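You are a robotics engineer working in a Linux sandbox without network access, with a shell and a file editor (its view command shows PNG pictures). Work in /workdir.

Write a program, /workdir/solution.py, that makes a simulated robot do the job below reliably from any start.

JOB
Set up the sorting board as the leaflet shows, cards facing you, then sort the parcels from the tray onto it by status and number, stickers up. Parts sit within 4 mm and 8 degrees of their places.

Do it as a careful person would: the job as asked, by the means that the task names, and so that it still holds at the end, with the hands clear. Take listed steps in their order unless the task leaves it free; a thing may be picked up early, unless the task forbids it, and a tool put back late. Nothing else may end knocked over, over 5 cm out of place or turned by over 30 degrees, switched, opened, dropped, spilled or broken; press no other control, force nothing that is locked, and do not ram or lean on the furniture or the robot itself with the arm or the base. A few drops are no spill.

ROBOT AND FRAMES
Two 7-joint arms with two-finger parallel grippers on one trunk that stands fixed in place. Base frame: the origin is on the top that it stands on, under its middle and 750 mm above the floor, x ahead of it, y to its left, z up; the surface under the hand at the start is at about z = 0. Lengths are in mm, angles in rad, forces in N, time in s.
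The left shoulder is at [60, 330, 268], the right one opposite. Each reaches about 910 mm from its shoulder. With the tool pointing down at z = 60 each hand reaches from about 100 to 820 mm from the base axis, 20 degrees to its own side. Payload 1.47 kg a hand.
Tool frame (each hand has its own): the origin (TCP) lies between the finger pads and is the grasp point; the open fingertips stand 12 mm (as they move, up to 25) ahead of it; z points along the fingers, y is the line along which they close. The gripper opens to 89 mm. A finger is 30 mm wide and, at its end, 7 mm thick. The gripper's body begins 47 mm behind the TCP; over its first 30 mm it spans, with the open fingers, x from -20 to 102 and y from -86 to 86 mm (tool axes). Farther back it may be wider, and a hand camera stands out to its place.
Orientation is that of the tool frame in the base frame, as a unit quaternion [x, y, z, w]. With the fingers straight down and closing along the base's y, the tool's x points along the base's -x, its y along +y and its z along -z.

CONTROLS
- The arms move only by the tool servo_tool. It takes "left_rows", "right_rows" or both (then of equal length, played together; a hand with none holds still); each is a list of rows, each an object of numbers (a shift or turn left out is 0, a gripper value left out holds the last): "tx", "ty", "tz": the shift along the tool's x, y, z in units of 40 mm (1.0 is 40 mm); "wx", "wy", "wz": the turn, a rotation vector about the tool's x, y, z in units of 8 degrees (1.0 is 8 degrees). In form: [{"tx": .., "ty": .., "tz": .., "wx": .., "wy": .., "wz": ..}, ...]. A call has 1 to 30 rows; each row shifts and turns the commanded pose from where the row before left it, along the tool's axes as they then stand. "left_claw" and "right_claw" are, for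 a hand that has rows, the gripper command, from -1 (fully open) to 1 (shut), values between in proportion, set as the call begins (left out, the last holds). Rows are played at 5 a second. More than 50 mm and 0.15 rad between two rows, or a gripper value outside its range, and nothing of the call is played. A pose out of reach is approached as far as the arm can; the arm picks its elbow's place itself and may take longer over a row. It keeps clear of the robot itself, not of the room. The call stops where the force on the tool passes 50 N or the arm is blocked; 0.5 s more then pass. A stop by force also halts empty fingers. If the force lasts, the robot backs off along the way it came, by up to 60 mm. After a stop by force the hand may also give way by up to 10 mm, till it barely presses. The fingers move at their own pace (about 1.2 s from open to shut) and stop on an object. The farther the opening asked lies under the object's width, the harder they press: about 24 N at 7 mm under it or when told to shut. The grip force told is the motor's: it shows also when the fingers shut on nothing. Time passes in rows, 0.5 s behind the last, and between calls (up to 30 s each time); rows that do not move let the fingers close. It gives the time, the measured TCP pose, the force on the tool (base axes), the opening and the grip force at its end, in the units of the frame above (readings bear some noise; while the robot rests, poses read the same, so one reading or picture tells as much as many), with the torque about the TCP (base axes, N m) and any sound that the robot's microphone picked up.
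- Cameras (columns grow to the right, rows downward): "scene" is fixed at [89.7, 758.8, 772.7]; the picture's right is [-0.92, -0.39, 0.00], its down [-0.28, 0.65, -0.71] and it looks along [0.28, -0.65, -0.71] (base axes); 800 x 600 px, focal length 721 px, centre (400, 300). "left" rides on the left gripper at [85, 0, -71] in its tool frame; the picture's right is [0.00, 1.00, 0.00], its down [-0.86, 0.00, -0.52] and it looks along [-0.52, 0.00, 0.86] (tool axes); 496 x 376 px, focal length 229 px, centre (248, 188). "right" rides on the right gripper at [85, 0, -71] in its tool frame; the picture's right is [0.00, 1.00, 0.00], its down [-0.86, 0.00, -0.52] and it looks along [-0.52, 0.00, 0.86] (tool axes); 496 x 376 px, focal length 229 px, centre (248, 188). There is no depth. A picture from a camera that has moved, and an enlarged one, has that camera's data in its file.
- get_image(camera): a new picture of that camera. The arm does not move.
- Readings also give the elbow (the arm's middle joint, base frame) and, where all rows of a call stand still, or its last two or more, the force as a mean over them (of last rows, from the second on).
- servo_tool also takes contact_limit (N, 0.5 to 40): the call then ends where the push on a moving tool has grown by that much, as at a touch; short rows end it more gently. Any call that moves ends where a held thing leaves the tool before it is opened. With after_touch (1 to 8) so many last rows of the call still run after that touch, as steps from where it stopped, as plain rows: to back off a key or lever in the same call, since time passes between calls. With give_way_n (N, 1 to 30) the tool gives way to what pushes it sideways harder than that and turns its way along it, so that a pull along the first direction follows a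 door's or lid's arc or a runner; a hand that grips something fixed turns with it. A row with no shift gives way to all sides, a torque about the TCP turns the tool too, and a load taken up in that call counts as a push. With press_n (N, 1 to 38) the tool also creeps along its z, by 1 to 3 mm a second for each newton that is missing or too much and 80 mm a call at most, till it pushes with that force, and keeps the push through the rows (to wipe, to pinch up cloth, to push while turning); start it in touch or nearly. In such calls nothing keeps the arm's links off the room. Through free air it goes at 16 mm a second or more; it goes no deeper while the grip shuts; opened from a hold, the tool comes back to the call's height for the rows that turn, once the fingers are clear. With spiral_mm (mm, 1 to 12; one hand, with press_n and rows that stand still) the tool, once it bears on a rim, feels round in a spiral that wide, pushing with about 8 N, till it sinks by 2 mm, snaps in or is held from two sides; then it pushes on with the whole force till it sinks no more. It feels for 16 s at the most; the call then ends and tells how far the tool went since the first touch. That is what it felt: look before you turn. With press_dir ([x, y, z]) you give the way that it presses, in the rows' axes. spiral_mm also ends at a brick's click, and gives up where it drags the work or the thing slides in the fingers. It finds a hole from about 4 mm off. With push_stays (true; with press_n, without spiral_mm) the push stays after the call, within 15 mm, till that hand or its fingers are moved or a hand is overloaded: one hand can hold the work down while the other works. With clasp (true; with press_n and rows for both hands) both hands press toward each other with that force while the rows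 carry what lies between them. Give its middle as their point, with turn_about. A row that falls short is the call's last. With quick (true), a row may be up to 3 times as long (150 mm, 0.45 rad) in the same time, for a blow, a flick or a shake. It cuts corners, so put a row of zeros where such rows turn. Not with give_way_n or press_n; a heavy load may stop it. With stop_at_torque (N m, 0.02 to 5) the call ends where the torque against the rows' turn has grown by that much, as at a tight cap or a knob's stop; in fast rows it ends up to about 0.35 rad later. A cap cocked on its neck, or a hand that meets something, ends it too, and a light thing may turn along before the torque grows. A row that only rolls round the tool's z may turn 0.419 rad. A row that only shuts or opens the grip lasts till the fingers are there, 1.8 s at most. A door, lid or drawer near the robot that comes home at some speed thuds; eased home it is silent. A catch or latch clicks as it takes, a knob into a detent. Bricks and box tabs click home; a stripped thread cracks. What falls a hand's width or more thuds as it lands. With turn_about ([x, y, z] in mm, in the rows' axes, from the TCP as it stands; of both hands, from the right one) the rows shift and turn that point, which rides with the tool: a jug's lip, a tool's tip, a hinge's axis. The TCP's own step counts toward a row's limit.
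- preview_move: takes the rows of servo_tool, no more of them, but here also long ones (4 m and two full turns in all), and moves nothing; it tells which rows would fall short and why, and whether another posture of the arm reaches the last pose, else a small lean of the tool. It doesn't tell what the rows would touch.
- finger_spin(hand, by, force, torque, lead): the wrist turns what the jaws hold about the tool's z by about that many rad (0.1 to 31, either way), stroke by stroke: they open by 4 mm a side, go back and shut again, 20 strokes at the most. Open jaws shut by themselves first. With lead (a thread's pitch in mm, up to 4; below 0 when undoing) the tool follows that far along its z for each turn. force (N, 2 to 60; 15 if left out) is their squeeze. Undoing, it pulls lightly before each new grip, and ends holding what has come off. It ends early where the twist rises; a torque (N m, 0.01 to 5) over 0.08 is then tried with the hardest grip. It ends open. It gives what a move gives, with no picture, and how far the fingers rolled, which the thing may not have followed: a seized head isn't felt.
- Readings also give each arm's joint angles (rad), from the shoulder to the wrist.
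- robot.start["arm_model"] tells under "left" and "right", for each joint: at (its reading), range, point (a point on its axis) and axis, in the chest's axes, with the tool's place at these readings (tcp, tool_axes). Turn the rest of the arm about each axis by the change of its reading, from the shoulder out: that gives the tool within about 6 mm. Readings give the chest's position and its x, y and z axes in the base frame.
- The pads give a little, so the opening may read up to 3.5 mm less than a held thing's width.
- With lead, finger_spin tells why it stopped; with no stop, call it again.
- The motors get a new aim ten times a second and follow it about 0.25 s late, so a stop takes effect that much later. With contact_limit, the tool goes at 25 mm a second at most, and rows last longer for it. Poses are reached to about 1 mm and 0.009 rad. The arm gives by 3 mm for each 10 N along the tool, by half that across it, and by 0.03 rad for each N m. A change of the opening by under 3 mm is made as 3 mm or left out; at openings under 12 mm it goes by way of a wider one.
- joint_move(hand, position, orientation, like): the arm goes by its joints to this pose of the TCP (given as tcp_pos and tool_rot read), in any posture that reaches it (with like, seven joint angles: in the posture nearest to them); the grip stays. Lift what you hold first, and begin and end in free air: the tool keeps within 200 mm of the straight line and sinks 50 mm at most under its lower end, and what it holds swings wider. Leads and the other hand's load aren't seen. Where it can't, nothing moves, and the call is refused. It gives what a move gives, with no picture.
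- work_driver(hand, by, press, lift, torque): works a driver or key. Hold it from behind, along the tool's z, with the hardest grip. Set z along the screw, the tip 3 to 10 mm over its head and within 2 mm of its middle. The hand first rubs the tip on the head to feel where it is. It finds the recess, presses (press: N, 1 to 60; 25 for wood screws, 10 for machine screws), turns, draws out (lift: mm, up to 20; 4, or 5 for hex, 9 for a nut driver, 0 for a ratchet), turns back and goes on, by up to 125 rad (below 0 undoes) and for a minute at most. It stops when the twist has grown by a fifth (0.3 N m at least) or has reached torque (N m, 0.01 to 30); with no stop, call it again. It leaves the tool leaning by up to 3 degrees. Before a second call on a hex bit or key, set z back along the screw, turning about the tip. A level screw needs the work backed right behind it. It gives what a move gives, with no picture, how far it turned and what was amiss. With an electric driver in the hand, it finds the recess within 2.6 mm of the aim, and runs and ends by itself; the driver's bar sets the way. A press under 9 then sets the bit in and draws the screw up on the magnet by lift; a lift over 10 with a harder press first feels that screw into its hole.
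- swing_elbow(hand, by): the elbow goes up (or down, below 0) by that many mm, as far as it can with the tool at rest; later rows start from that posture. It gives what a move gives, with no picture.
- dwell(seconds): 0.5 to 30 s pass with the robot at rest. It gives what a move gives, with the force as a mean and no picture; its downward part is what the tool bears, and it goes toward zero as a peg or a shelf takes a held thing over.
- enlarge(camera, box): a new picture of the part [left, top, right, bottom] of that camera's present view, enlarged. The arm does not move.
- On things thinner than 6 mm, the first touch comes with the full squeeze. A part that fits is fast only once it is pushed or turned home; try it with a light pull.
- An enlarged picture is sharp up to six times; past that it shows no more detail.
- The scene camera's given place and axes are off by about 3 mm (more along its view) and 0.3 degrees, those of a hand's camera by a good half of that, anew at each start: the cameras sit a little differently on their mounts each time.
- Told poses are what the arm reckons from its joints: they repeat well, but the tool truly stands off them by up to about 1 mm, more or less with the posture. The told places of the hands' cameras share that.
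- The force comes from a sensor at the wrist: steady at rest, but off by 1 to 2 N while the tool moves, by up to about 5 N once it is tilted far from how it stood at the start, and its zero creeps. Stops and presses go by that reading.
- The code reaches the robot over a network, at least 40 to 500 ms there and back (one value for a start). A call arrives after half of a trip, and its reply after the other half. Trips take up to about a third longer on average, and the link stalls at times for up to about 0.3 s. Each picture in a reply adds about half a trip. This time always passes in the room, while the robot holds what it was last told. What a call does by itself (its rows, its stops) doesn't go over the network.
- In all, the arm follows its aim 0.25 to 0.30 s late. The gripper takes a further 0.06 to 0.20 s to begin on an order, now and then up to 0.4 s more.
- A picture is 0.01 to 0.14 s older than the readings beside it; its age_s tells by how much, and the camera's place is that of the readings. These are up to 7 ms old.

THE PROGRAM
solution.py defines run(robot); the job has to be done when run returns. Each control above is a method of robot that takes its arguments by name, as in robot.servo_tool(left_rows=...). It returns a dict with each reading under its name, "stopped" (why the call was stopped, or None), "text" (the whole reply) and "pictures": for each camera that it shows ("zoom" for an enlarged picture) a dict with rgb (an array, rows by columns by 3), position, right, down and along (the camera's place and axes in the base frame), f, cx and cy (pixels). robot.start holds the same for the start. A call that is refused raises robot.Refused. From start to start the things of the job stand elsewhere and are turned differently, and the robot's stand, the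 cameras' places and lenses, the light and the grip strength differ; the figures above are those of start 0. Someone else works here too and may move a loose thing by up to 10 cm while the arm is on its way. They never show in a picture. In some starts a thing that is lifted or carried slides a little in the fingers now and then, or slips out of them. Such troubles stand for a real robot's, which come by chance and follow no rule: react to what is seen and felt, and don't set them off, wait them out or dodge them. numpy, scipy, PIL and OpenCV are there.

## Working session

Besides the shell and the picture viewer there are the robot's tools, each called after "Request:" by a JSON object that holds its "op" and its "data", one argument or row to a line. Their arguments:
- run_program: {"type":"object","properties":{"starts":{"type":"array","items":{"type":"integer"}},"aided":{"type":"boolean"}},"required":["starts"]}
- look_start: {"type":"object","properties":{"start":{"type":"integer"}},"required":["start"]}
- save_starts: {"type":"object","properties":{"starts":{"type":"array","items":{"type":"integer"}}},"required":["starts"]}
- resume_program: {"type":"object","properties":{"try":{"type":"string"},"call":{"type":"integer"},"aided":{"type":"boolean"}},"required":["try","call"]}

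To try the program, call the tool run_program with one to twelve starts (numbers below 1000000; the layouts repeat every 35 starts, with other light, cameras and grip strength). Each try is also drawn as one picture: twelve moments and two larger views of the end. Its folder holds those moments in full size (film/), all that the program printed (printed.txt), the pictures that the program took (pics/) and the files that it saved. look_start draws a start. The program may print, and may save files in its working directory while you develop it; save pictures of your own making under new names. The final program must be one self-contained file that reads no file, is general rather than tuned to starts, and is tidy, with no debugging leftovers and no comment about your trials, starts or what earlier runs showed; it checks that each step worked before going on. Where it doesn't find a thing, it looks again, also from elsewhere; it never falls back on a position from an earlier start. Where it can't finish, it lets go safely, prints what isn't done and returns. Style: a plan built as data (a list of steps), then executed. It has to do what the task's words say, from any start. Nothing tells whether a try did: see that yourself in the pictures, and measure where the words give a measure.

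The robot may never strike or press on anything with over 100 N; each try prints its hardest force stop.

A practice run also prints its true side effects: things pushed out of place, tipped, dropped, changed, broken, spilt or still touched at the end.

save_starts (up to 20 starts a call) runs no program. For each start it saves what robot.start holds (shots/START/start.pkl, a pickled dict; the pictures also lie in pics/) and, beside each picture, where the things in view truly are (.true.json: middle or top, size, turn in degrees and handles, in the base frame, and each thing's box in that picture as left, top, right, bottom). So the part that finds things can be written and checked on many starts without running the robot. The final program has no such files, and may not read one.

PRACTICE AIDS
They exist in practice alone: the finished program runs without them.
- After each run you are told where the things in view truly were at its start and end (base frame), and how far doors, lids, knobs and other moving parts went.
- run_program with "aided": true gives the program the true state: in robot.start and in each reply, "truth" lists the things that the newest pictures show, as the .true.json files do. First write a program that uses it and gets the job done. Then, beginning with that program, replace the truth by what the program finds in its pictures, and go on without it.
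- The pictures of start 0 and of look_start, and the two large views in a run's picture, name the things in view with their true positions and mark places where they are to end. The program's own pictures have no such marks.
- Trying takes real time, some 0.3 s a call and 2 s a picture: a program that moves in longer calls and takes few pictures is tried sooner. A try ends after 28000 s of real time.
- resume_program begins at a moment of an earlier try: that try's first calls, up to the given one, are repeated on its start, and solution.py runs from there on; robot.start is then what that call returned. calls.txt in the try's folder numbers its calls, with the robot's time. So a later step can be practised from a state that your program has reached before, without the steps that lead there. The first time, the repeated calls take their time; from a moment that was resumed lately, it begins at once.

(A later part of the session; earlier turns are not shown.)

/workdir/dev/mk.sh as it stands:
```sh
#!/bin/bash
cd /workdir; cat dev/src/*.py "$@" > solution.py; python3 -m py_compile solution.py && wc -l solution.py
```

```bash
cd /workdir; cat dev/src/30_board.py dev/src/40_parts.py dev/src/45_fallen.py
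```

```text
# ---------------------------------------------------------------- the board

PRINT = Marks(Lines.join([Lines.rectangle(*BOX, 10, 9).moved(frame(x, y, MAT_Z)) for x in ROW_X for y in LANE_Y]),
              white_line, 8)
FREELY, LOOSELY, FLAT_ON_TABLE = (8, 8, 15, 5, 10, 10), (5, 5, 3, 1, 0.5, 0.5), (5, 5, 0.05, 1, 0.01, 0.01)


def search_board(view):
    """Looks for the printed boxes anywhere and at any heading; None if they aren't there."""
    chart = Chart(view, frame(*view.origin[:2], MAT_Z), 400, 450, 1.0)
    level = cv2.GaussianBlur(np.log(paleness(chart.rgb) + 12), (0, 0), 0.8)
    thin = cv2.morphologyEx(level, cv2.MORPH_TOPHAT, np.ones((6, 6)))
    grey = np.ptp(chart.rgb, axis=2) < 0.4 * chart.rgb.max(2)
    marks = cv2.GaussianBlur(np.clip(thin * grey, 0, 0.25), (0, 0), 2.0)[::3, ::3]
    guesses = []
    for yaw in np.arange(0, 180, 1.5):
        stencil = np.zeros((161, 161), np.float32)
        lines = PRINT.lines.moved(frame(240, 240, yaw=yaw) @ frame(-ROW_X[1]))
        points = np.concatenate([lines.points + at * lines.along for at in range(-5, 6)])
        np.add.at(stencil, tuple(np.round(points[:, :2].T / 3).astype(int)), 1)
        stencil = cv2.GaussianBlur(stencil, (0, 0), 0.6) - cv2.GaussianBlur(stencil, (0, 0), 4)
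        _, score, _, (column, row) = cv2.minMaxLoc(cv2.filter2D(marks, -1, stencil / np.linalg.norm(stencil)))
        guesses.append((score, chart.pose_at(3 * row, 3 * column, yaw) @ frame(-ROW_X[1], 0, -MAT_Z)))
    guess = max(guesses, key=lambda guess: guess[0])[1]
    board, (sighting,) = fit(view, guess, [PRINT], (3.4, 2.5, 1.0), LOOSELY)
    if len(sighting.lines) < 0.4 * len(PRINT.lines):
        return None
    board = upright(at_height(board, 0))
    turned = board @ frame(2 * ROW_X[1], yaw=180)
    return max((board, turned), key=lambda pose: numbering_match(view, pose))


def numbering_match(view, board):
    """How well the boxes read 1, 2, 3 from the card rail on, were the board at this pose."""
    return sum(digit_scores(paleness(Chart(view, board @ frame(x, y, MAT_Z), 24, 18, 1.0).rgb), 17, 29, 4)[row]
               for row, x in enumerate(ROW_X) for y in LANE_Y)


def white_balance(view, board):
    """The gains that give the mat its true colour."""
    mat = np.nanmedian(view.sample(apply(board, grid(range(-130, 110, 3), range(-190, 190, 3), MAT_Z))), axis=(0, 1))
    return MAT_COLOUR * mat.mean() / mat


def camera_mount(views, board):
    """How a camera truly sits relative to its told pose, and the board's pose, from several views."""
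    board = at_height(board, 0)
    guesses = [board @ frame(x, y) for x, y in product((0, -5, 5), repeat=2)]
    sightings = [best_fit(view, guesses, [PRINT], (3.4, 2.5, 1.0), LOOSELY)[1][0] for view in views]
    if min(len(sighting.lines) for sighting in sightings) < 25:
        raise Trouble("the board isn't where it was")
    slack = np.array([2, 2, 2, 0.3, 0.3, 0.3, 20, 20, 0.3, 5, 0.03, 0.03])

    def errors(change):
        mount, moved = frame(*(change * slack)[:6]), board @ frame(*(change * slack)[6:])
        return np.concatenate([s.misses(moved, mount) / np.sqrt(len(s.lines)) for s in sightings] + [0.1 * change])

    result = least_squares(errors, np.zeros(12))
    if np.linalg.norm(result.fun[:-12]) > 0.6 * np.sqrt(len(views)):
        raise Trouble("the views of the board don't agree")
    return frame(*(result.x * slack)[:6]), upright(board @ frame(*(result.x * slack)[6:]))


# ---------------------------------------------------------------- the parts

class Part:
    """A thing to put on the board. Its frame lies in the middle of its top, with x along its length.

    spot() gives rough poses from high above, recognise() makes sure of one in an enlarged view,
    pinpoint() measures it from just above, and in_hand() measures it between the fingers.
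    """
    symmetries = (0,)
    approach, pace, shut = 38.0, 5.0, 0.0

    def corners(self, pose, margin):
        """The corners of a box round as much of it as is worth a look."""
        half_x, half_y = self.length / 2 + margin, self.width / 2 + margin
        return apply(pose, list(product((-half_x, half_x), (-half_y, half_y), (0, -self.visible_depth))))

    def distances(self, pose, points):
        """How far points lie beside or above it; below 0 inside."""
        x, y, z = np.moveaxis(apply(inverse(pose), points), -1, 0)
        return np.max([np.abs(x) - self.length / 2, np.abs(y) - self.width / 2, z], axis=0)


class Plate(Part):
    """A thin plate that stands in slots and is known by its top edge."""
    width = 5.0
    opening, held_widths, release = 24.0, (2.0, 7.0), 18.0

    @property
    def marks(self):
        return Marks(Lines.rectangle(self.length, self.width, self.length / 24, 1.6), falling(self.level, 0.2), 2.0)

    def spot(self, view):
        chart = Chart(view, frame(*view.origin[:2], RACK_Z + self.height), 380, 260, 0.7)
        level = cv2.morphologyEx(self.level(chart.rgb), cv2.MORPH_OPEN, np.ones((3, 3)))
        return chart.rectangles(level, (0.92 * self.length, 1.1 * self.length), (3, 9), 0.7)

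    def fit_top(self, view, pose, marks):
        pose, sightings = fit(view, pose, [marks], ((10, 5), 1.5), (8, 8, 4, 3, 0.01, 0.01))
        ahead, behind, left, right = support(sightings)
        whole = min(ahead, behind) >= 2 and max(left, right) >= 16
        return pose if whole and -8 < pose[2, 3] - self.height < RAIL_Z + 4 else None

    def pinpoint(self, view, pose):
        """Goes by the sides and the nearer end."""
        marks = self.marks.facing((np.sign(apply(inverse(pose), view.origin)[0]), 0, 0), -0.5)
        pose, sightings = fit(view, pose, [marks], ((12, 6), 1.0), (8, 8, 0, 3, 0, 0))
        ahead, behind, left, right = support(sightings)
        return pose if ahead + behind >= 2 and left + right >= 16 else None

    def sits(self, error, tolerance):
        """Whether it is down in its slots, in which its top may lean to either side."""
        x, y, z = error[:3, 3]
        return abs(x) < tolerance + 0.5 and abs(y) < 7 and -7 < z < self.proud and abs(yaw_of(error)) < 2.5


class Divider(Plate):
    name, colour = "divider", "navy"
    length, height, visible_depth = 278.0, 45.0, 0.0
    symmetries, leans = (0, 180), (0,)
    lookout, viewpoint = (0, 0), (0, 0)
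    nudges, proud = ((0, 0), (0, 0), (-1.5, 0), (1.5, 0), (0, 2), (0, -2)), 2.5

    @staticmethod
    def level(rgb):
        return whiteness(rgb)

    def grip(self, pose, lean):
        return frame(53, 0, -9)

    def recognise(self, view, pose):
        return self.fit_top(view, pose, self.marks)

    def in_hand(self, view, hand, held):
        """The fingers line the divider up, so only the end under the camera has to be seen."""
        held = frame(held[0, 3], 0, held[2, 3], yaw=180 * (held[1, 1] < 0))
        end = replace(self.marks.facing(held[0, :3], 0.5), run=1.0)
        pose, sightings = fit(view, hand @ held, [end], (10, 1.0), (8, 0.01, 0.01, 0.01, 0.01, 0.01))
        if support(sightings).sum() < 2:
            return held
        edge = apply(pose, end.lines.points.mean(0))
        top_or_foot = [view.cast(edge, pose @ frame(z=z)) for z in (0, -self.height)]
        held[0, 3] = apply(inverse(hand), top_or_foot)[:, 0].min() - self.length / 2
        return held


class Card(Plate):
    """A lane card; its face looks along its y."""
    length, height, visible_depth = 80.0, 70.0, 70.0
    leans = (0, -10, -20, 10)
    lookout, viewpoint = (0, 50), (0, 130)
    nudges, proud = ((0, 0), (0, 0), (2.2, 0), (-2.2, 0), (0, 2), (0, -2), (4, 0), (-4, 0)), 6.0

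    def __init__(self, colour):
        self.colour, self.name = colour, f"{colour} card"

    def level(self, rgb):
        return tint(rgb, self.colour)

    def grip(self, pose, lean):
        return frame(z=-7, pitch=lean)

    def recognise(self, view, pose):
        if apply(inverse(pose), view.origin)[1] < 0:
            pose = pose @ frame(yaw=180)
        pose = self.fit_top(view, pose, self.marks.facing((0, -1, 0), -0.5))
        if pose is None or apply(inverse(pose), view.origin)[1] < 30:
            return None
        return pose if self.shows_face(view, pose) else pose @ frame(yaw=180)

    def shows_face(self, view, pose):
        """Whether the side toward the camera has the coloured border; the back is white."""
        def strength(points):
            return np.median(purity(np.nan_to_num(view.sample(apply(pose, list(points)))), self.colour))
        border = strength(product((-38, 38), [self.width / 2], range(-40, -9, 3)))
        return border > 0.62 * strength(product(range(-35, 36, 5), [0], [0]))

    def in_hand(self, view, hand, held):
        top = self.marks.lines
        x = apply(held, top.points)[:, 0]
        foot = top[top.across @ held[0, :3] > 0.5].moved(frame(z=-self.height))
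        marks = [Marks(top[(x > 20) | (x < -36)], falling(self.level, 0.1), 2), Marks(foot, falling(paleness, 0.1), 2)]
        guesses = [frame(z=-slid) @ hand @ held @ frame(pitch=pitch)
                   for pitch in (0, -9, 9) for slid in range(0, 31, 5)]
        pose, (top, foot) = best_fit(view, guesses, marks, ((6, 1.5), 1.5), (8, 1, 8, 0.3, 4, 0.01))
        return inverse(hand) @ pose if min(*top.lines.per_side(), len(foot.lines)) >= 2 else None


class Parcel(Part):
    """A parcel, known by its sticker; its x points from the sticker to the shipping label."""
    length, width, height, visible_depth = 75.0, 53.0, 48.0, 0.0
    opening, held_widths, release = 64.0, (40.0, 57.0), 8.0
    leans = (0, -10, -20, 7, 14)
    lookout, viewpoint = (-55, 0), (0, 0)
    nudges = ((0, 0),) * 3
    label = Marks(Lines.rectangle(0, 28, 2, 0)[15:30], falling(greyness, 0.15), 2)

    def __init__(self, colour, number):
        self.colour, self.number, self.name = colour, number, f"{colour} parcel {number}"
        self.panel = Marks(Lines.rectangle(*STICKER, 3, 4.5), panel_edge(colour), 3)
        self.sticker = frame(-17.5)

    @property
    def marks(self):
        return self.panel.moved(self.sticker)

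    def grip(self, pose, lean):
        return frame(z=np.clip(33 - pose[2, 3], -8, 0), pitch=lean)

    @staticmethod
    @lru_cache(maxsize=len(STATUSES))
    def stickers(view, colour):
        """Where stickers may be, judging by their pale panels or by their borders of this colour."""
        chart = Chart(view, frame(*view.origin[:2], 46), 380, 260, 0.7)
        pale = cv2.morphologyEx(paleness(chart.rgb), cv2.MORPH_OPEN, np.ones((2, 2)))
        patches = chart.rectangles(pale, (33, 44), (19, 28), 0.85)
        patches += chart.rectangles(tint(chart.rgb, colour), (38, 48), (23, 32), 0.85)
        return [patch @ frame(yaw=yaw) for patch in patches for yaw in (-90, 90)]

    def spot(self, view):
        return [sticker @ inverse(self.sticker) for sticker in self.stickers(view, self.colour)
                if self.reads_right(view, sticker)]

    def reads_right(self, view, sticker):
        """Whether a sticker at this pose has this parcel's colour and number."""
        panel = np.median(Chart(view, sticker, 10, 17, 1.0).rgb, axis=(0, 1))
        if tint(panel, self.colour) < max(0.08 * panel.max(), *(tint(panel, colour) for colour in STATUSES)):
            return False
        ink = -Chart(view, sticker @ frame(-0.5, -13), 11.7, 8.4, 0.3).rgb[..., :2].mean(-1)
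        scores = digit_scores(ink, 24, 50, 7)
        return scores.argmax() + 1 == self.number and scores.max() > 0.65

    def fit_sticker(self, view, poses, slack):
        """The pose of the sticker that lies nearest to where it would be at one of these poses."""
        guesses = []
        for sticker in (pose @ self.sticker for pose in poses):
            chart = Chart(view, sticker, 40, 40, 0.4)
            patches = [patch @ frame(yaw=yaw) for yaw in (-90, 90)
                       for patch in chart.rectangles(paleness(chart.rgb), (32, 45), (16, 30), 0.85)]
            guesses += sorted(patches, key=lambda patch: sum(gap(patch, sticker)))[:1] + [sticker]
        sticker, sightings = best_fit(view, guesses, [self.panel], (3, 1.5, 1.0), slack)
        return sticker if (support(sightings) >= 0.5 * self.panel.lines.per_side()).all() else None

    def recognise(self, view, pose):
        sticker = self.fit_sticker(view, [pose], (5, 5, 10, 5, 0.3, 0.3))
        return sticker @ inverse(self.sticker) if sticker is not None and self.reads_right(view, sticker) else None

    def pinpoint(self, view, pose):
        """Also finds the parcel's middle: sticker and label lie at set distances from its two ends."""
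        sticker = self.fit_sticker(view, [pose], (5, 5, 5, 5, 0.3, 0.3))
        if sticker is None or not self.reads_right(view, sticker):
            return None
        edge, sightings = fit(view, sticker @ frame(49.5), [self.label], (8, 1), (5, 0.01, 0.01, 5, 0.01, 0.01))
        if support(sightings).sum() >= 8:
            ahead = (inverse(sticker) @ edge)[0, 3] + LABEL_TO_END
            self.sticker[0, 3] = (STICKER_TO_END - ahead) / 2
        return upright(sticker @ inverse(self.sticker))

    def in_hand(self, view, hand, held):
        """The fingers square the parcel up, which shows how its sticker lies on it."""
        sticker = self.fit_sticker(view, [frame(z=-slid) @ hand @ held for slid in (0, 9, 18, 27)], (5, 3, 5, 5, 5, 0.5))
        if sticker is None:
            return None
        seen = inverse(hand) @ sticker @ inverse(self.sticker)
        pitch = np.degrees(np.arctan2(seen[0, 2], seen[2, 2]))
        held = frame(seen[0, 3], 0, seen[2, 3], pitch=pitch) @ frame(yaw=180 * (seen[1, 1] < 0))
        self.sticker = upright(inverse(hand @ held) @ sticker)
        return held

    def sits(self, error, tolerance):
        return np.hypot(*error[:2, 3]) < tolerance and abs(error[2, 3]) < 9 and gap(error, frame())[1] < 5


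class Fallen(Part):
    """A plate that lies on its side, which is then its top. Crosswise, its x runs along the plate's height."""
    visible_depth, release = 0.0, 10.0
    symmetries, leans = (0, 180), (0,)
    approach, pace = 55.0, 2.5

    def __init__(self, plate, crosswise=False):
        self.plate, self.crosswise, self.name = plate, crosswise, f"fallen {plate.name}"
        self.length, self.width = (plate.height, plate.length) if crosswise else (plate.length, plate.height)
        self.height, self.offset = plate.width, 0 if crosswise else min(self.length / 2 - 16, 53)
        self.opening, self.shut = self.width + 9, self.width - 3
        self.held_widths = (self.width - 5, self.width + 3)

    def grip(self, pose, lean):
        return frame(self.offset, 0, tip_length(self.opening) - self.height - 2)

    def face_level(self, rgb):
        return tint(rgb, self.plate.colour)

    def level_at(self, view, pose):
        """What the side at this pose stands out by: the face's colour, a card's white back, or None."""
        rgb = Chart(view, pose, 0.45 * self.length, 0.45 * self.width, 2.0).rgb
        if (np.percentile(purity(rgb, self.plate.colour), (35, 90)) > (0.15, 0.45)).all():
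            return self.face_level
        grey = np.median(np.ptp(rgb, axis=2) / (rgb.max(2) + 1)) < 0.13
        bright = np.percentile(whiteness(rgb), 35) > 0.55 * np.percentile(whiteness(view.rgb), 99)
        return whiteness if grey and bright and isinstance(self.plate, Card) else None

    def spot(self, view):
        chart = Chart(view, frame(*view.origin[:2], 25), 380, 260, 1.0)
        white = cv2.morphologyEx(whiteness(chart.rgb), cv2.MORPH_OPEN, np.ones((7, 7)))
        lengths, widths = np.outer((self.length, self.width), (0.6, 1.2))
        return [pose for level in (self.face_level(chart.rgb), white)
                for pose in chart.rectangles(level, lengths, widths, 0.8) if self.level_at(view, pose)]

    def fit_side(self, view, guesses, reaches):
        level = self.level_at(view, guesses[0])
        if level is None:
            return None
        outline = Lines.rectangle(self.length, self.width, 4 + self.length / 50, 5)
        pose, sightings = best_fit(view, guesses, [Marks(outline, falling(level, 0.2), 4)], reaches, FREELY)
        whole = (support(sightings) >= 0.55 * outline.per_side()).all() and self.level_at(view, pose)
        return pose if whole and 0 < pose[2, 3] < 75 and tilt_of(pose) < 65 else None

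    def recognise(self, view, pose):
        tilts = (0, 0), (-35, 0), (35, 0), (0, -35), (0, 35)
        guesses = [pose @ frame(0, 0, 0, yaw, *tilt) for yaw in (0, 90) for tilt in tilts]
        return self.fit_side(view, guesses, (12, 4, 1.5))

    def pinpoint(self, view, pose):
        return self.fit_side(view, [pose], (6, 1.5))

    def in_hand(self, view, hand, held):
        return frame(held[0, 3], 0, held[2, 3], yaw=180 * (held[1, 1] < 0))


class Rail(Part):
    """A rail of the board, which only ever is in the way."""

    def __init__(self, near, far):
        self.length, self.width, self.place = far - near, 2 * BOARD_HALF[1], frame((near + far) / 2, 0, RAIL_Z)


RAILS = Rail(-160, -140), Rail(115, 160)
```

```bash
cd /workdir; cat dev/src/50_arm.py; echo -------; cat dev/trace.py; echo ------; cat dev/res.py; echo -----; cat dev/r.py; echo -----; cat dev/drop.py dev/k.py; echo ----; cat dev/lg.sh dev/pr.sh dev/ed.py
```

```text
# ---------------------------------------------------------------- the arms

# A hand's pose is kept upright: z out of the back of the hand, x toward its camera.
FLIP = frame(roll=180)
CAMERA_IN_HAND = np.array([85.0, 0.0, 71.0])
FULL_OPENING = 89.0
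HAND_LENGTH, WRIST_OFFSET = 247.0, 76.0
SWING_Z = 220.0


def tip_length(opening):
    """How far the fingertips stand ahead of the TCP; they swing on links of 52 mm."""
    return np.sqrt(52 ** 2 - (opening / 2 - 10) ** 2) - 27


def hand_points(opening):
    """Points in the fingertips, in the links above them, and on the underside of the gripper's body."""
    def pair(thickness, z):
        return grid(range(-16, 17, 4), np.outer((-1, 1), opening / 2 + np.arange(0, thickness + 1, 4)).ravel(), z)

    groups = pair(8, 8 - tip_length(opening)), pair(20, 20), grid(range(-20, 103, 4), (-86, 0, 86), 47)
    return np.concatenate([group.reshape(-1, 3) for group in groups])


def eye(x, y, z, pitch):
    """The pose of a hand whose camera is at this point."""
    return frame(x, y, z, pitch=pitch) @ frame(*-CAMERA_IN_HAND)


class Arm:
    def __init__(self, robot, side):
        self.robot, self.side, self.state = robot, side, robot.start
        self.sign = 1 if side == "left" else -1
        self.shoulder = np.add(robot.start["chest position"], robot.start["arm_model"][side]["point"][0])
        view = View.of(robot.start["pictures"][side])
        self.camera = replace(view, pose=inverse(self.pose) @ view.pose)
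        self.mount, self.balance = np.eye(4), np.ones(3)

    def reading(self, name):
        return self.state[f"{self.side}_{name}"]

    @property
    def pose(self):
        tool = frame(*self.reading("tcp_pos"))
        tool[:3, :3] = Rotation.from_quat(self.reading("tool_rot")).as_matrix()
        return tool @ FLIP

    def look(self):
        return View.of(self.robot.get_image(camera=self.side)["pictures"][self.side], self.mount, self.balance)

    def zoom(self, box):
        reply = self.robot.enlarge(camera=self.side, box=list(map(int, box)))
        return View.of(reply["pictures"]["zoom"], self.mount, self.balance)

    def look_at(self, points):
        """The closest view that holds these points, as far as the camera sees them."""
        whole = np.array(self.camera.rgb.shape[1::-1])
        camera = replace(self.camera, pose=self.pose @ self.camera.pose @ self.mount)
        pixels = np.clip(camera.project(points), 0, whole)
        size = np.round(whole * max(1 / 6, *np.ptp(pixels, axis=0) / whole))
        corner = np.clip(np.round((pixels.min(0) + pixels.max(0) - size) / 2), 0, whole - size)
        return self.zoom([*corner, *(corner + size)])

    def panorama(self):
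        """The strip between the open fingers, twice enlarged."""
        height, width = self.camera.rgb.shape[:2]
        upper, lower = (self.zoom([width / 4, top, 3 * width / 4, top + height / 2]) for top in (0, height / 2))
        return replace(upper, rgb=np.vstack([upper.rgb, lower.rgb]))

    def bearing(self, pose):
        x, y, _ = apply(pose, (0, 0, HAND_LENGTH)) - self.shoulder
        return np.degrees(np.arctan2(y, x))

    def twist(self, pose):
        return wrap(yaw_of(pose) - self.bearing(pose))

    def strain(self, pose):
        """By about how many mm a pose lies outside the arm's comfortable range."""
        x, y, z = apply(inverse(pose), self.shoulder)
        stretch = np.hypot(np.hypot(x, y) - WRIST_OFFSET, z - HAND_LENGTH)
        return max(0, stretch - 600, 150 - stretch, 170 - np.hypot(x, y), 2 * (abs(self.twist(pose)) - 150))

    def path(self, goals, step):
        """Poses along straight lines through the goals; the hand turns the way that its wrist allows."""
        poses, start = [], self.pose
        wrist = self.sign * np.degrees(self.reading("joint angles")[6])
        twist = wrist + wrap(self.twist(start) - wrist)
        for goal in goals:
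            turn = self.twist(goal) - twist + self.bearing(goal) - self.bearing(start)
            if gap(start, goal)[1] < 30 and abs(twist + wrap(self.twist(goal) - twist)) < 190:
                turn = wrap(turn)
            lean = Rotation.from_matrix((inverse(frame(yaw=turn) @ start) @ goal)[:3, :3]).as_rotvec()
            shift = goal[:3, 3] - start[:3, 3]
            count = int(max(np.linalg.norm(shift) / step, (abs(turn) + np.degrees(np.linalg.norm(lean))) / 8.4)) + 1
            for share in np.arange(1, count + 1) / count:
                pose = frame(yaw=turn * share) @ start
                pose[:3, :3] = pose[:3, :3] @ Rotation.from_rotvec(lean * share).as_matrix()
                pose[:3, 3] = start[:3, 3] + shift * share
                poses.append(pose)
            start, twist = goal, twist + turn - self.bearing(goal) + self.bearing(start)
        return poses

    def move(self, *goals, step=45.0, settle=1, touch=None, **options):
        """Goes through the goals. With `touch` (N) it ends at such a push, and tells whether it did."""
        poses = [self.pose] + self.path(goals, step) + [goals[-1]] * settle
        rows = []
        for before, after in zip(poses, poses[1:]):
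            change = inverse(before @ FLIP) @ after @ FLIP
            values = [*change[:3, 3] / 40, *Rotation.from_matrix(change[:3, :3]).as_rotvec(degrees=True) / 8]
            rows.append(dict(zip(("tx", "ty", "tz", "wx", "wy", "wz"), map(float, values))))
        for first in range(0, len(rows), 30):
            limit = {} if touch is None else {"contact_limit": touch}
            self.state = self.robot.servo_tool(**{f"{self.side}_rows": rows[first:first + 30]}, **limit, **options)
            stopped = self.state["stopped"]
            if stopped and touch is not None and "as much as was asked" in stopped:
                return True
            if stopped:
                raise Trouble(stopped)
        return False

    def move_exactly(self, goal, within=0.8):
        """Goes to the goal, and makes up for what the arm falls short."""
        for _ in range(3):
            distance, angle = gap(self.pose, goal)
            if distance < within and angle < 0.7 * within:
                return
            self.move(goal)
        if gap(self.pose, goal)[0] > within + 3:
            raise Trouble(f"the {self.side} arm doesn't reach")

    def set_fingers(self, opening):
        claw = 1 - 2 * min(opening, FULL_OPENING) / FULL_OPENING
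        self.state = self.robot.servo_tool(**{f"{self.side}_rows": [{"tx": 0.0}], f"{self.side}_claw": claw})

    def back_off(self, release, distance):
        """Opens the fingers by so much and draws them back along their length."""
        self.set_fingers(self.reading("gripper_width") + release)
        self.move(self.pose @ frame(z=distance), step=20)
        self.set_fingers(FULL_OPENING)

    def rise(self, z, step=45.0):
        if self.pose[2, 3] < z - 3:
            self.move(at_height(self.pose, z), step=step, settle=0)

    def travel(self, goal, clear_z, step=45.0):
        """Goes to the goal, crossing the table no lower than `clear_z`."""
        self.rise(clear_z)
        self.move(at_height(goal, max(goal[2, 3], clear_z)), step=step, settle=2)
        if goal[2, 3] < clear_z:
            self.move(goal, step=step)

    def swing_to(self, goal):
        """Takes the empty hand to a pose high up, by the joints so that the elbow ends above the arm."""
        self.rise(SWING_Z)
        first, last = self.sign * np.radians([-self.bearing(goal), self.twist(goal)])
        try:
            self.state = self.robot.joint_move(
                hand=self.side, position=goal[:3, 3].tolist(), like=[first, -0.2, 0.0, 2.1, 0.0, 1.2, last],
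                orientation=Rotation.from_matrix((goal @ FLIP)[:3, :3]).as_quat().tolist())
        except self.robot.Refused:
            self.travel(goal, goal[2, 3])
        if self.state["stopped"]:
            raise Trouble(self.state["stopped"])
-------

# ======== dev harness
import time as _time, traceback as _tb, builtins as _bi
np.set_printoptions(suppress=True,precision=2,linewidth=200)
_log=None; _T=[0,0,0]; _truth={}; _R={}
def L(*a):
    _log.write(f'[{_T[0]:.0f}s c{_T[1]} p{_T[2]}] '+' '.join(S(x) for x in a)+'\n'); _log.flush()
def S(x):
    if isinstance(x,np.ndarray) and x.shape==(4,4):
        return '<'+' '.join(f'{v:.1f}' for v in [*x[:3,3],*Rotation.from_matrix(x[:3,:3]).as_euler('ZYX',degrees=True)])+'>'
    if isinstance(x,Arm): return x.side
    if isinstance(x,Step): return x.label
    if isinstance(x,Part): return x.name
    if isinstance(x,(View,Job)): return ''
    if isinstance(x,Sighting): return str(x.lines.per_side())
    if isinstance(x,(list,tuple)): return '('+', '.join(S(v) for v in x)+')'
    if isinstance(x,float): return f'{x:.2f}'
    return str(x)
def print(*a): L('PRINT',*a)
class _Robot:
    def __init__(s,r): s.r=r; s.start=r.start; s.Refused=r.Refused; s.note(r.start)
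    def note(s,rep):
        if 'truth' in rep:
            new={(t['name'],*t['centre'],t.get('yaw'),t.get('tilt'),*t['size']) for t in rep['truth']}
            for n in sorted(new,key=str):
                if n not in _truth: _truth[n]=1; L('   TRUTH',*[str(v) for v in n])
    def __getattr__(s,n):
        def f(**k):
            t0=_time.time(); s0=_T[0]
            try: rep=getattr(s.r,n)(**k)
            except s.r.Refused as e: L('REFUSED',n,e); raise
            _T[1]+=1; _T[0]=rep.get('t',_T[0]); _T[2]+=bool(rep.get('pictures'))
            a=_R.setdefault(n,[0,0,0]); a[0]+=1; a[1]+=round(_time.time()-t0,2); a[2]+=_T[0]-s0
            if n in('servo_tool','joint_move'):
                h=k.get('hand') or ('left' if 'left_rows' in k else 'right')
                p=frame(*rep[h+'_tcp_pos']); p[:3,:3]=Rotation.from_quat(rep[h+'_tool_rot']).as_matrix()
                L('      .',n[0],h[0],len(k.get(h+'_rows',[])),{a:round(b,2) for a,b in k.items() if isinstance(b,(int,float))} or '',p@FLIP,'F',np.array(rep[h+'_force']),'w',rep[h+'_gripper_width'],round(rep[h+'_finger_force']),'q',np.round([*rep[h+'_joint angles'],*np.round(rep[h+'_elbow'])],1),*[l for l in rep['text'].replace('the force on the tool changed by as much as was asked','TOUCH').split('\n') if not l.startswith(('left_','right_','t:','chest')) and 'joints allow' not in l])
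            s.note(rep); rep.pop('truth',None); return rep
        return f
def _trace(o,n,pre=False):
    f=o[n] if isinstance(o,dict) else getattr(o,n,None)
    if f is None: return
    def g(*a,**k):
        if pre: L('>>',n,*a)
        r=f(*a,**k)
        if not pre: L('  ',n,*(a if n!='fit' else a[1:2]),'->',r)
        return r
    if isinstance(o,dict): o[n]=g
    else: setattr(o,n,g)
for _n in ('search_board','camera_mount'): _trace(globals(),_n)
_fit=fit; _bf=best_fit; _depth=[0]
def fit(*a):
    r=_fit(*a)
    if not _depth[0]: L('   fit',a[1],'->',r)
    return r
def best_fit(*a):
    _depth[0]=1; r=_bf(*a); _depth[0]=0; L('   bfit',a[1][0],'->',r[0],r[1][0],support(r[1])); return r
_mh=Job.measure_held
def _measure_held(self,part):
    b=self.held; _mh(self,part); L('   in_hand',part,b,'->',self.held if self.held is not b else 'NONE')
Job.measure_held=_measure_held
for _n in ('find','choose_grip','pick','lower'): _trace(Job,_n)
for _n in ('put','put_back','check','stand_up','hand_over','make_room'): _trace(Job,_n,True)
_insp=Job.inspect
def _inspect(self,step,*a,**k):
    r=_insp(self,step,*a,**k); L('   inspect',step,r,inverse(step.place@frame(z=step.part.height))@self.placed[step] if step in self.placed else '','board',self.board,'sticker',getattr(step.part,'sticker','')); return r
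Job.inspect=_inspect
_run=run
def run(robot):
    global _log
    _log=open('log.txt','w'); t=_time.time(); c=_time.process_time()
    try: _run(_Robot(robot))
    except Exception: L('CRASH',_tb.format_exc()); _bi.print(_tb.format_exc()[-600:])
    L('END real',_time.time()-t,'cpu',_time.process_time()-c,_time.strftime('%H:%M:%S',_time.gmtime(t)),{k:np.round(v) for k,v in _R.items()})
------

# ======== resume harness: RES set below
def _exec(self):
    for arm,m in zip(self.arms,RES['mounts']): arm.mount=frame(*m)
    self.board=frame(*RES['board']); self.arm=self.arms[RES['arm']]
    for i in RES['placed']: s=self.plan[i]; self.placed[s]=s.place@frame(z=s.part.height)
    if 'pre' in RES: RES['pre'](self)
    for i in RES['do']:
        if not self.persist(self.plan[i].label,self.put,self.plan[i]): break
Job.execute=_exec
_ai=Arm.__init__
def _arm_init(self,robot,side):
    if side not in robot.start.get('pictures',{}): robot.start.setdefault('pictures',{})[side]=robot.get_image(camera=side)['pictures'][side]
    robot.start.setdefault('arm_model',{s:{'point':[[60,330*g,0]]} for s,g in (('left',1),('right',-1))})
    _ai(self,robot,side)
Arm.__init__=_arm_init
-----
def _pre(self): self.last_seen=np.array([320.,-52.])
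RES=dict(mounts=[(.3,.5,.9,.1,.1,-.1),(-.7,.1,-.2,0,-.1,.1)],board=(335.4,-186.2,0,-.2),arm=1,placed=[],do=[0],pre=_pre)
ATTEMPTS=2
-----

# ======== drop harness
_sd=Job.set_down; _dropped=set(); _rng=[None]; _kind=[None]
def _set_down(self,step,turn):
    part,arm=step.part,self.arm
    if step in _dropped or not isinstance(part,_kind[0]): return _sd(self,step,turn)
    _dropped.add(step)
    goal=at_height(upright(self.board@step.place@frame(*part.lookout,part.height,turn)),CLEAR_Z+part.height)@inverse(self.held)
    arm.rise(goal[2,3],step=20)
    path=arm.path([goal],20); k=int(_rng[0].integers(1,len(path)))
    arm.move(path[k-1],step=20,settle=0)
    arm.move(path[min(k+2,len(path)-1)],step=20,**{arm.side+'_claw':max(-1,1-2*(arm.reading('gripper_width')+10)/89)})
    L('DROP',step)
    raise Trouble('dropped on purpose')
Job.set_down=_set_down
def _exec(self):
    _rng[0]=np.random.default_rng(int(self.left.camera.rgb.sum())+SEED); _kind[0]=KINDS[_rng[0].integers(len(KINDS))]
    print('MODE',_kind[0].__name__)
    self.clear_arms()
    for arm in self.arms: self.persist('cal',self.calibrate,arm)
    for step in self.plan[:{Divider:5,Card:9,Parcel:20}[_kind[0]]]:
        if not self.persist(step.label,self.put,step): print('FAILED',step.label); return
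    print('Done')
Job.execute=_exec
SEED=0; KINDS=(Divider,Divider,Card,Card,Card,Parcel)
----
#!/bin/bash
# lg.sh run c0 c1 [grep -v pattern]
awk -v a=$2 -v b=$3 '{split($2,x,"c"); if (x[2]+0>=a && x[2]+0<=b) print}' runs/$1/log.txt | grep -vE "${4:-XXXX}" | sed -E "s/^\[[0-9]+s //; s/ q \[[^]]*\]//; s/  +/ /g; s/'contact_limit'/c/; s/'(left|right)_claw'/claw/; s/\((left|right) hand\): TOUCH.*/TOUCH/; s/-0\.0\b/0/g; s/\.0\b//g" | cut -c1-${W:-170}
#!/bin/bash
for d in $(ls -d runs/$1_start* | sort -V); do echo "== ${d#runs/} $(grep -E 'END' $d/log.txt | cut -c1-52)"; grep -E 'PRINT|CRASH' $d/log.txt | sed -E 's/^\[[0-9]+s (c[0-9]+) (p[0-9]+)\] PRINT/\1 \2/' | cut -c1-${2:-90}; done
def sub(f,*pairs):
    p='/workdir/dev/src/'+f; s=open(p).read()
    for a,b in zip(pairs[::2],pairs[1::2]):
        assert a in s,(f,a); s=s.replace(a,b)
    open(p,'w').write(s)
```

```bash
cd /workdir; cp -r dev/src /tmp/src_v4; dev/mk.sh
```

```text
1266 solution.py
```

Request:
{"op": "run_program", "data": {
  "starts": [134,125,126]
}}

```text
start 134: the program ran to its end; ended at 973 s after 693 calls; force stops 0; side effects: none; picture: runs/028_start134/film.png
truly, at the start (base frame, mm): sorting board middle [298.0, 4.0, 16.0], turned -87.0 degrees; short divider middle [297.0, -268.0, 31.0], turned -91.0 degrees; short divider middle [297.0, -302.0, 31.0], turned -91.0 degrees; short divider middle [296.0, -336.0, 31.0], turned -91.0 degrees; short divider middle [296.0, -370.0, 31.0], turned -91.0 degrees; short divider middle [295.0, -404.0, 31.0], turned -91.0 degrees; lane card middle [501.0, -383.0, 43.0], turned -91.0 degrees; lane card middle [464.0, -295.0, 43.0], turned -91.0 degrees; lane card middle [502.0, -295.0, 43.0], turned -91.0 degrees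; lane card middle [463.0, -383.0, 43.0], turned -91.0 degrees; small parcel middle [411.0, 293.0, 25.0], turned -91.0 degrees; small parcel middle [199.0, 449.0, 22.0], turned -86.0 degrees; small parcel middle [199.0, 293.0, 28.0], turned -91.0 degrees; small parcel middle [411.0, 371.0, 25.0], turned -94.0 degrees; small parcel middle [411.0, 527.0, 21.0], turned -93.0 degrees; small parcel middle [305.0, 449.0, 27.0], turned -88.0 degrees
truly, at the end (base frame, mm): sorting board middle [298.0, 4.0, 16.0], turned -87.0 degrees; short divider middle [274.0, 204.0, 37.0], turned -87.0 degrees; short divider middle [280.0, 104.0, 37.0], turned -87.0 degrees; short divider middle [285.0, 4.0, 37.0], turned -87.0 degrees; short divider middle [291.0, -96.0, 37.0], turned -87.0 degrees; short divider middle [297.0, -197.0, 37.0], turned -87.0 degrees; lane card middle [435.0, 162.0, 49.0], turned -87.0 degrees; lane card middle [440.0, 62.0, 49.0], turned -87.0 degrees; lane card middle [446.0, -40.0, 49.0], turned -86.0 degrees; lane card middle [452.0, -140.0, 49.0], turned -87.0 degrees; small parcel middle [361.0, 157.0, 35.0], turned -87.0 degrees; small parcel middle [278.0, 152.0, 32.0], turned -88.0 degrees; small parcel middle [202.0, 293.0, 28.0], turned -89.0 degrees; small parcel middle [411.0, 371.0, 25.0], turned -94.0 degrees; small parcel middle [411.0, 527.0, 21.0], turned -93.0 degrees; small parcel middle [305.0, 449.0, 27.0], turned -88.0 degrees
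red card: stopped in row 5 (right hand): the held thing left the tool; the commanded pose is now the measured one
yellow parcel 3: the right arm doesn't reach
yellow parcel 3: the right arm doesn't reach
yellow parcel 3: the right arm doesn't reach
yellow parcel 3: the right arm doesn't reach
yellow parcel 3: the right arm doesn't reach
yellow parcel 3: the right arm doesn't reach
yellow parcel 3: the right arm doesn't reach
yellow parcel 3: the right arm doesn't reach
Not done: yellow parcel 3, blue parcel 1, blue parcel 2, blue parcel 3, green parcel 1, green parcel 2, green parcel 3, red parcel 1, red parcel 2

start 125: the program ran to its end; ended at 1314 s after 783 calls; force stops 0; side effects: none; picture: runs/028_start125/film.png
truly, at the start (base frame, mm): sorting board middle [366.0, -190.0, 16.0], turned -90.0 degrees; short divider middle [270.0, -467.0, 31.0], turned -87.0 degrees; short divider middle [271.0, -501.0, 31.0], turned -87.0 degrees; short divider middle [273.0, -535.0, 31.0], turned -87.0 degrees; short divider middle [274.0, -569.0, 31.0], turned -87.0 degrees; short divider middle [276.0, -603.0, 31.0], turned -87.0 degrees; lane card middle [479.0, -569.0, 43.0], turned -87.0 degrees; lane card middle [437.0, -483.0, 43.0], turned -87.0 degrees; lane card middle [475.0, -481.0, 43.0], turned -87.0 degrees; lane card middle [442.0, -571.0, 43.0], turned -87.0 degrees; small parcel middle [461.0, 93.0, 25.0], turned -91.0 degrees; small parcel middle [249.0, 249.0, 22.0], turned -86.0 degrees; small parcel middle [249.0, 93.0, 28.0], turned -91.0 degrees; small parcel middle [461.0, 171.0, 25.0], turned -94.0 degrees; small parcel middle [461.0, 327.0, 21.0], turned -93.0 degrees; small parcel middle [355.0, 249.0, 27.0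], turned -88.0 degrees
truly, at the end (base frame, mm): sorting board middle [366.0, -190.0, 16.0], turned -90.0 degrees; short divider middle [355.0, 10.0, 37.0], turned -91.0 degrees; short divider middle [353.0, -90.0, 37.0], turned -91.0 degrees; short divider middle [354.0, -191.0, 37.0], turned -90.0 degrees; short divider middle [352.0, -290.0, 37.0], turned -90.0 degrees; short divider middle [353.0, -390.0, 37.0], turned -90.0 degrees; lane card middle [512.0, -41.0, 49.0], turned -90.0 degrees; lane card middle [511.0, -141.0, 49.0], turned -91.0 degrees; lane card middle [510.0, -241.0, 49.0], turned -90.0 degrees; lane card middle [510.0, -342.0, 49.0], turned -91.0 degrees; small parcel middle [440.0, -43.0, 35.0], turned -90.0 degrees; small parcel middle [355.0, -42.0, 32.0], turned -90.0 degrees; small parcel middle [272.0, -41.0, 38.0], turned -90.0 degrees; small parcel middle [439.0, -143.0, 35.0], turned -91.0 degrees; small parcel middle [355.0, -142.0, 31.0], turned -90.0 degrees; small parcel middle [271.0, -141.0, 37.0], turned -90.0 degrees
yellow parcel 1: the yellow parcel 1 isn't where it was
yellow parcel 1: the fingers met something
red parcel 1: it doesn't sit in its place
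Done.

start 126: the program ran to its end; ended at 1181 s after 695 calls; force stops 0; side effects: none; picture: runs/028_start126/film.png
truly, at the start (base frame, mm): sorting board middle [355.0, -50.0, 16.0], turned -92.0 degrees; short divider middle [313.0, -319.0, 31.0], turned -89.0 degrees; short divider middle [314.0, -353.0, 31.0], turned -89.0 degrees; short divider middle [314.0, -387.0, 31.0], turned -89.0 degrees; short divider middle [315.0, -421.0, 31.0], turned -89.0 degrees; short divider middle [315.0, -455.0, 31.0], turned -89.0 degrees; lane card middle [520.0, -428.0, 43.0], turned -89.0 degrees; lane card middle [481.0, -341.0, 43.0], turned -89.0 degrees; lane card middle [519.0, -340.0, 43.0], turned -89.0 degrees; lane card middle [482.0, -429.0, 43.0], turned -89.0 degrees; small parcel middle [461.0, 243.0, 25.0], turned -91.0 degrees; small parcel middle [249.0, 399.0, 22.0], turned -86.0 degrees; small parcel middle [249.0, 243.0, 28.0], turned -91.0 degrees; small parcel middle [461.0, 321.0, 25.0], turned -94.0 degrees; small parcel middle [461.0, 477.0, 21.0], turned -93.0 degrees; small parcel middle [355.0, 399.0, 27.0], turned -88.0 degrees
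truly, at the end (base frame, mm): sorting board middle [355.0, -50.0, 16.0], turned -92.0 degrees; short divider middle [349.0, 150.0, 37.0], turned -92.0 degrees; short divider middle [346.0, 51.0, 37.0], turned -92.0 degrees; short divider middle [343.0, -50.0, 37.0], turned -92.0 degrees; short divider middle [341.0, -149.0, 37.0], turned -92.0 degrees; short divider middle [337.0, -250.0, 37.0], turned -92.0 degrees; lane card middle [504.0, 97.0, 49.0], turned -91.0 degrees; lane card middle [502.0, -3.0, 49.0], turned -92.0 degrees; lane card middle [498.0, -103.0, 49.0], turned -92.0 degrees; lane card middle [497.0, -204.0, 49.0], turned -92.0 degrees; small parcel middle [433.0, 99.0, 35.0], turned -91.0 degrees; small parcel middle [349.0, 101.0, 32.0], turned -92.0 degrees; small parcel middle [264.0, 103.0, 38.0], turned -92.0 degrees; small parcel middle [430.0, -1.0, 35.0], turned -91.0 degrees; small parcel middle [346.0, 1.0, 31.0], turned -91.0 degrees; small parcel middle [262.0, 3.0, 37.0], turned -91.0 degrees
Done.
```

View /workdir/runs/028_start134/film.png

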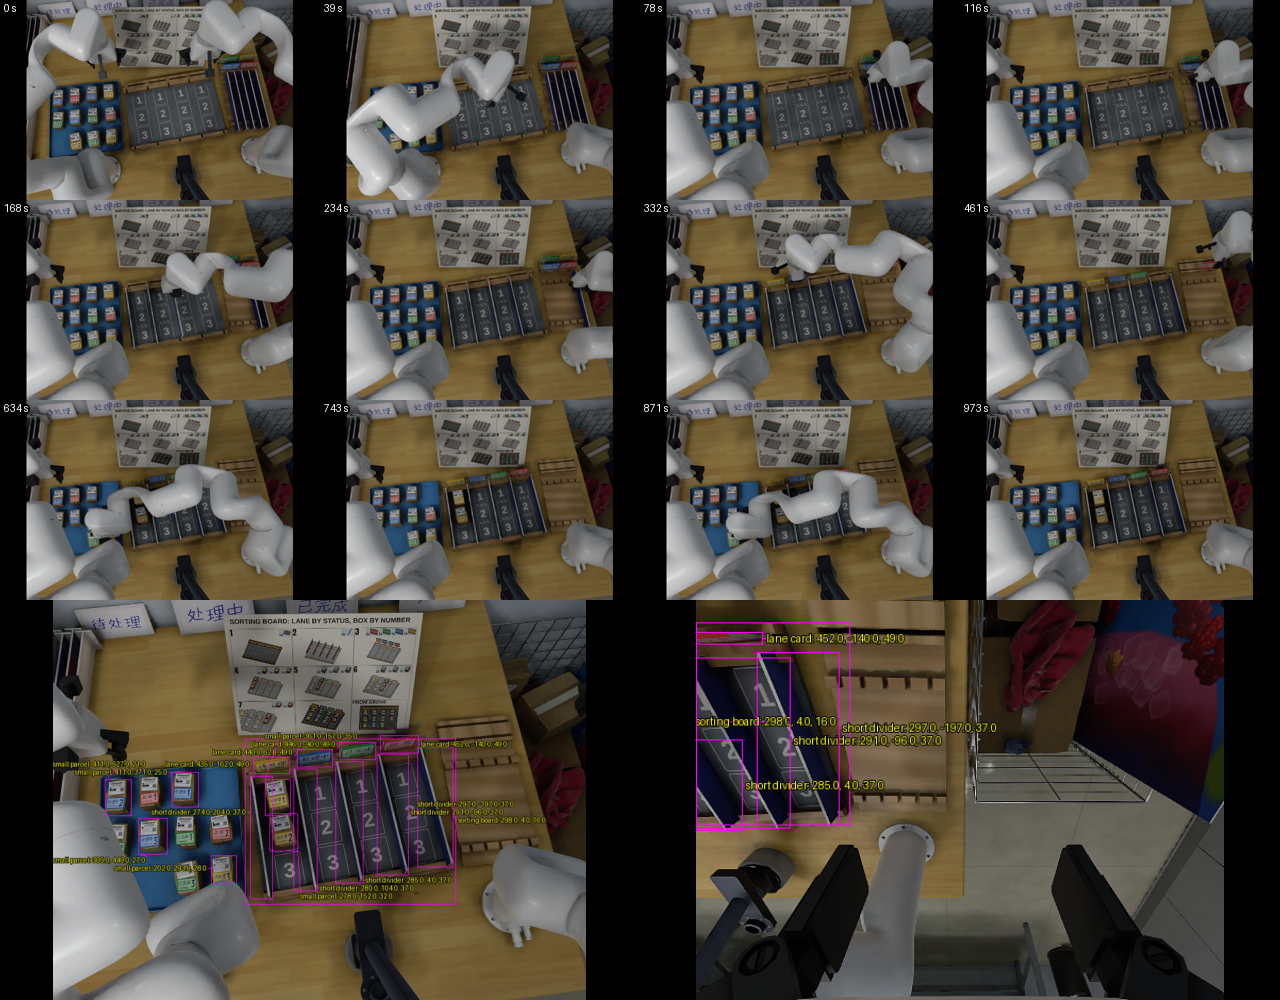

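```bash
cd /workdir; ls runs/028_start134; sed -n 1,6p runs/028_start134/calls.txt | cut -c1-300; sed -n 385,470p runs/028_start134/calls.txt | cut -c1-200; ls runs | grep -E "_start(29|64|99)$"
```

```text
calls.txt
film
film.png
pics
printed.txt
solution.py
1 3.2 s joint_move
2 6.3 s joint_move
3 7.1 s joint_move
4 7.9 s joint_move
5 10.2 s joint_move
6 10.3 s enlarge
385 541.9 s servo_tool
386 543.8 s servo_tool
387 545.6 s servo_tool
388 548.4 s servo_tool
389 548.5 s get_image
390 550.8 s servo_tool
391 550.8 s enlarge
392 552.4 s servo_tool
393 555.4 s servo_tool
394 557.6 s servo_tool
395 558.8 s servo_tool
396 560.4 s servo_tool
397 561.8 s servo_tool
398 562.8 s servo_tool
399 564.6 s joint_move
400 564.7 s enlarge
401 564.8 s enlarge
402 565.4 s enlarge
403 567.7 s joint_move
404 567.8 s enlarge
405 567.9 s enlarge
406 568.6 s enlarge
407 571.3 s servo_tool
408 572.3 s servo_tool
409 572.4 s enlarge
410 573.7 s servo_tool
411 574.7 s servo_tool
412 577.1 s servo_tool
413 579.0 s servo_tool
414 580.8 s servo_tool
415 584.8 s servo_tool
416 584.9 s get_image
417 587.1 s servo_tool
418 587.1 s enlarge
419 588.5 s servo_tool
420 591.5 s servo_tool
421 593.9 s servo_tool
422 595.4 s servo_tool
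423 597.0 s servo_tool
424 598.4 s servo_tool
425 599.4 s servo_tool
426 601.5 s joint_move
427 601.6 s enlarge
428 601.7 s enlarge
429 602.3 s enlarge
430 605.0 s joint_move
431 605.0 s enlarge
432 605.1 s enlarge
433 605.7 s enlarge
434 607.1 s joint_move
435 612.4 s servo_tool
436 613.5 s servo_tool
437 613.6 s enlarge
438 615.4 s servo_tool
439 616.4 s servo_tool
440 618.8 s servo_tool
441 620.7 s servo_tool
442 622.5 s servo_tool
443 623.3 s servo_tool
444 623.4 s get_image
445 624.9 s servo_tool
446 625.0 s enlarge
447 626.3 s servo_tool
448 627.1 s servo_tool
449 627.9 s servo_tool
450 629.1 s servo_tool
451 629.2 s enlarge
452 633.9 s servo_tool
453 638.2 s servo_tool
454 639.2 s servo_tool
455 640.8 s servo_tool
456 642.2 s servo_tool
457 643.4 s servo_tool
458 645.1 s joint_move
459 645.1 s enlarge
460 645.2 s enlarge
461 646.2 s enlarge
462 649.5 s joint_move
463 650.9 s joint_move
464 650.9 s enlarge
465 651.0 s enlarge
466 651.7 s enlarge
467 653.5 s joint_move
468 658.7 s servo_tool
469 659.7 s servo_tool
470 659.7 s enlarge
010_start29
012_start29
013_start29
014_start29
```

```bash
cd /workdir; cat > dev/r.py <<'E'
RES=dict(mounts=[(0,0,0,0,0,0),(0,0,0,0,0,0)],board=(298,4,0,3),arm=0,placed=list(range(11)),do=[11])
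ATTEMPTS=1
E
dev/mk.sh dev/trace.py dev/res.py dev/r.py
```

```text
1358 solution.py
```

Request:
{"op": "resume_program", "data": {
  "try": "028_start134",
  "call": 429
}}

```text
start 134: the program ran to its end; ended at 647 s after 32 calls; force stops 0; side effects: none; picture: runs/029_start134/film.png
truly, at the start (base frame, mm): sorting board middle [298.0, 4.0, 16.0], turned -87.0 degrees; short divider middle [297.0, -268.0, 31.0], turned -91.0 degrees; short divider middle [297.0, -302.0, 31.0], turned -91.0 degrees; short divider middle [296.0, -336.0, 31.0], turned -91.0 degrees; short divider middle [296.0, -370.0, 31.0], turned -91.0 degrees; short divider middle [295.0, -404.0, 31.0], turned -91.0 degrees; lane card middle [501.0, -383.0, 43.0], turned -91.0 degrees; lane card middle [464.0, -295.0, 43.0], turned -91.0 degrees; lane card middle [502.0, -295.0, 43.0], turned -91.0 degrees; lane card middle [463.0, -383.0, 43.0], turned -91.0 degrees; small parcel middle [411.0, 293.0, 25.0], turned -91.0 degrees; small parcel middle [199.0, 449.0, 22.0], turned -86.0 degrees; small parcel middle [199.0, 293.0, 28.0], turned -91.0 degrees; small parcel middle [411.0, 371.0, 25.0], turned -94.0 degrees; small parcel middle [411.0, 527.0, 21.0], turned -93.0 degrees; small parcel middle [305.0, 449.0, 27.0], turned -88.0 degrees
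truly, at the end (base frame, mm): sorting board middle [298.0, 4.0, 16.0], turned -87.0 degrees; short divider middle [274.0, 204.0, 37.0], turned -87.0 degrees; short divider middle [280.0, 104.0, 37.0], turned -87.0 degrees; short divider middle [285.0, 4.0, 37.0], turned -87.0 degrees; short divider middle [291.0, -96.0, 37.0], turned -87.0 degrees; short divider middle [297.0, -197.0, 37.0], turned -87.0 degrees; lane card middle [435.0, 162.0, 49.0], turned -87.0 degrees; lane card middle [440.0, 62.0, 49.0], turned -87.0 degrees; lane card middle [446.0, -40.0, 49.0], turned -86.0 degrees; lane card middle [452.0, -140.0, 49.0], turned -87.0 degrees; small parcel middle [361.0, 157.0, 35.0], turned -87.0 degrees; small parcel middle [278.0, 152.0, 32.0], turned -88.0 degrees; small parcel middle [195.0, 150.0, 38.0], turned -87.0 degrees; small parcel middle [411.0, 371.0, 25.0], turned -94.0 degrees; small parcel middle [411.0, 527.0, 21.0], turned -93.0 degrees; small parcel middle [305.0, 449.0, 27.0], turned -88.0 degrees
```

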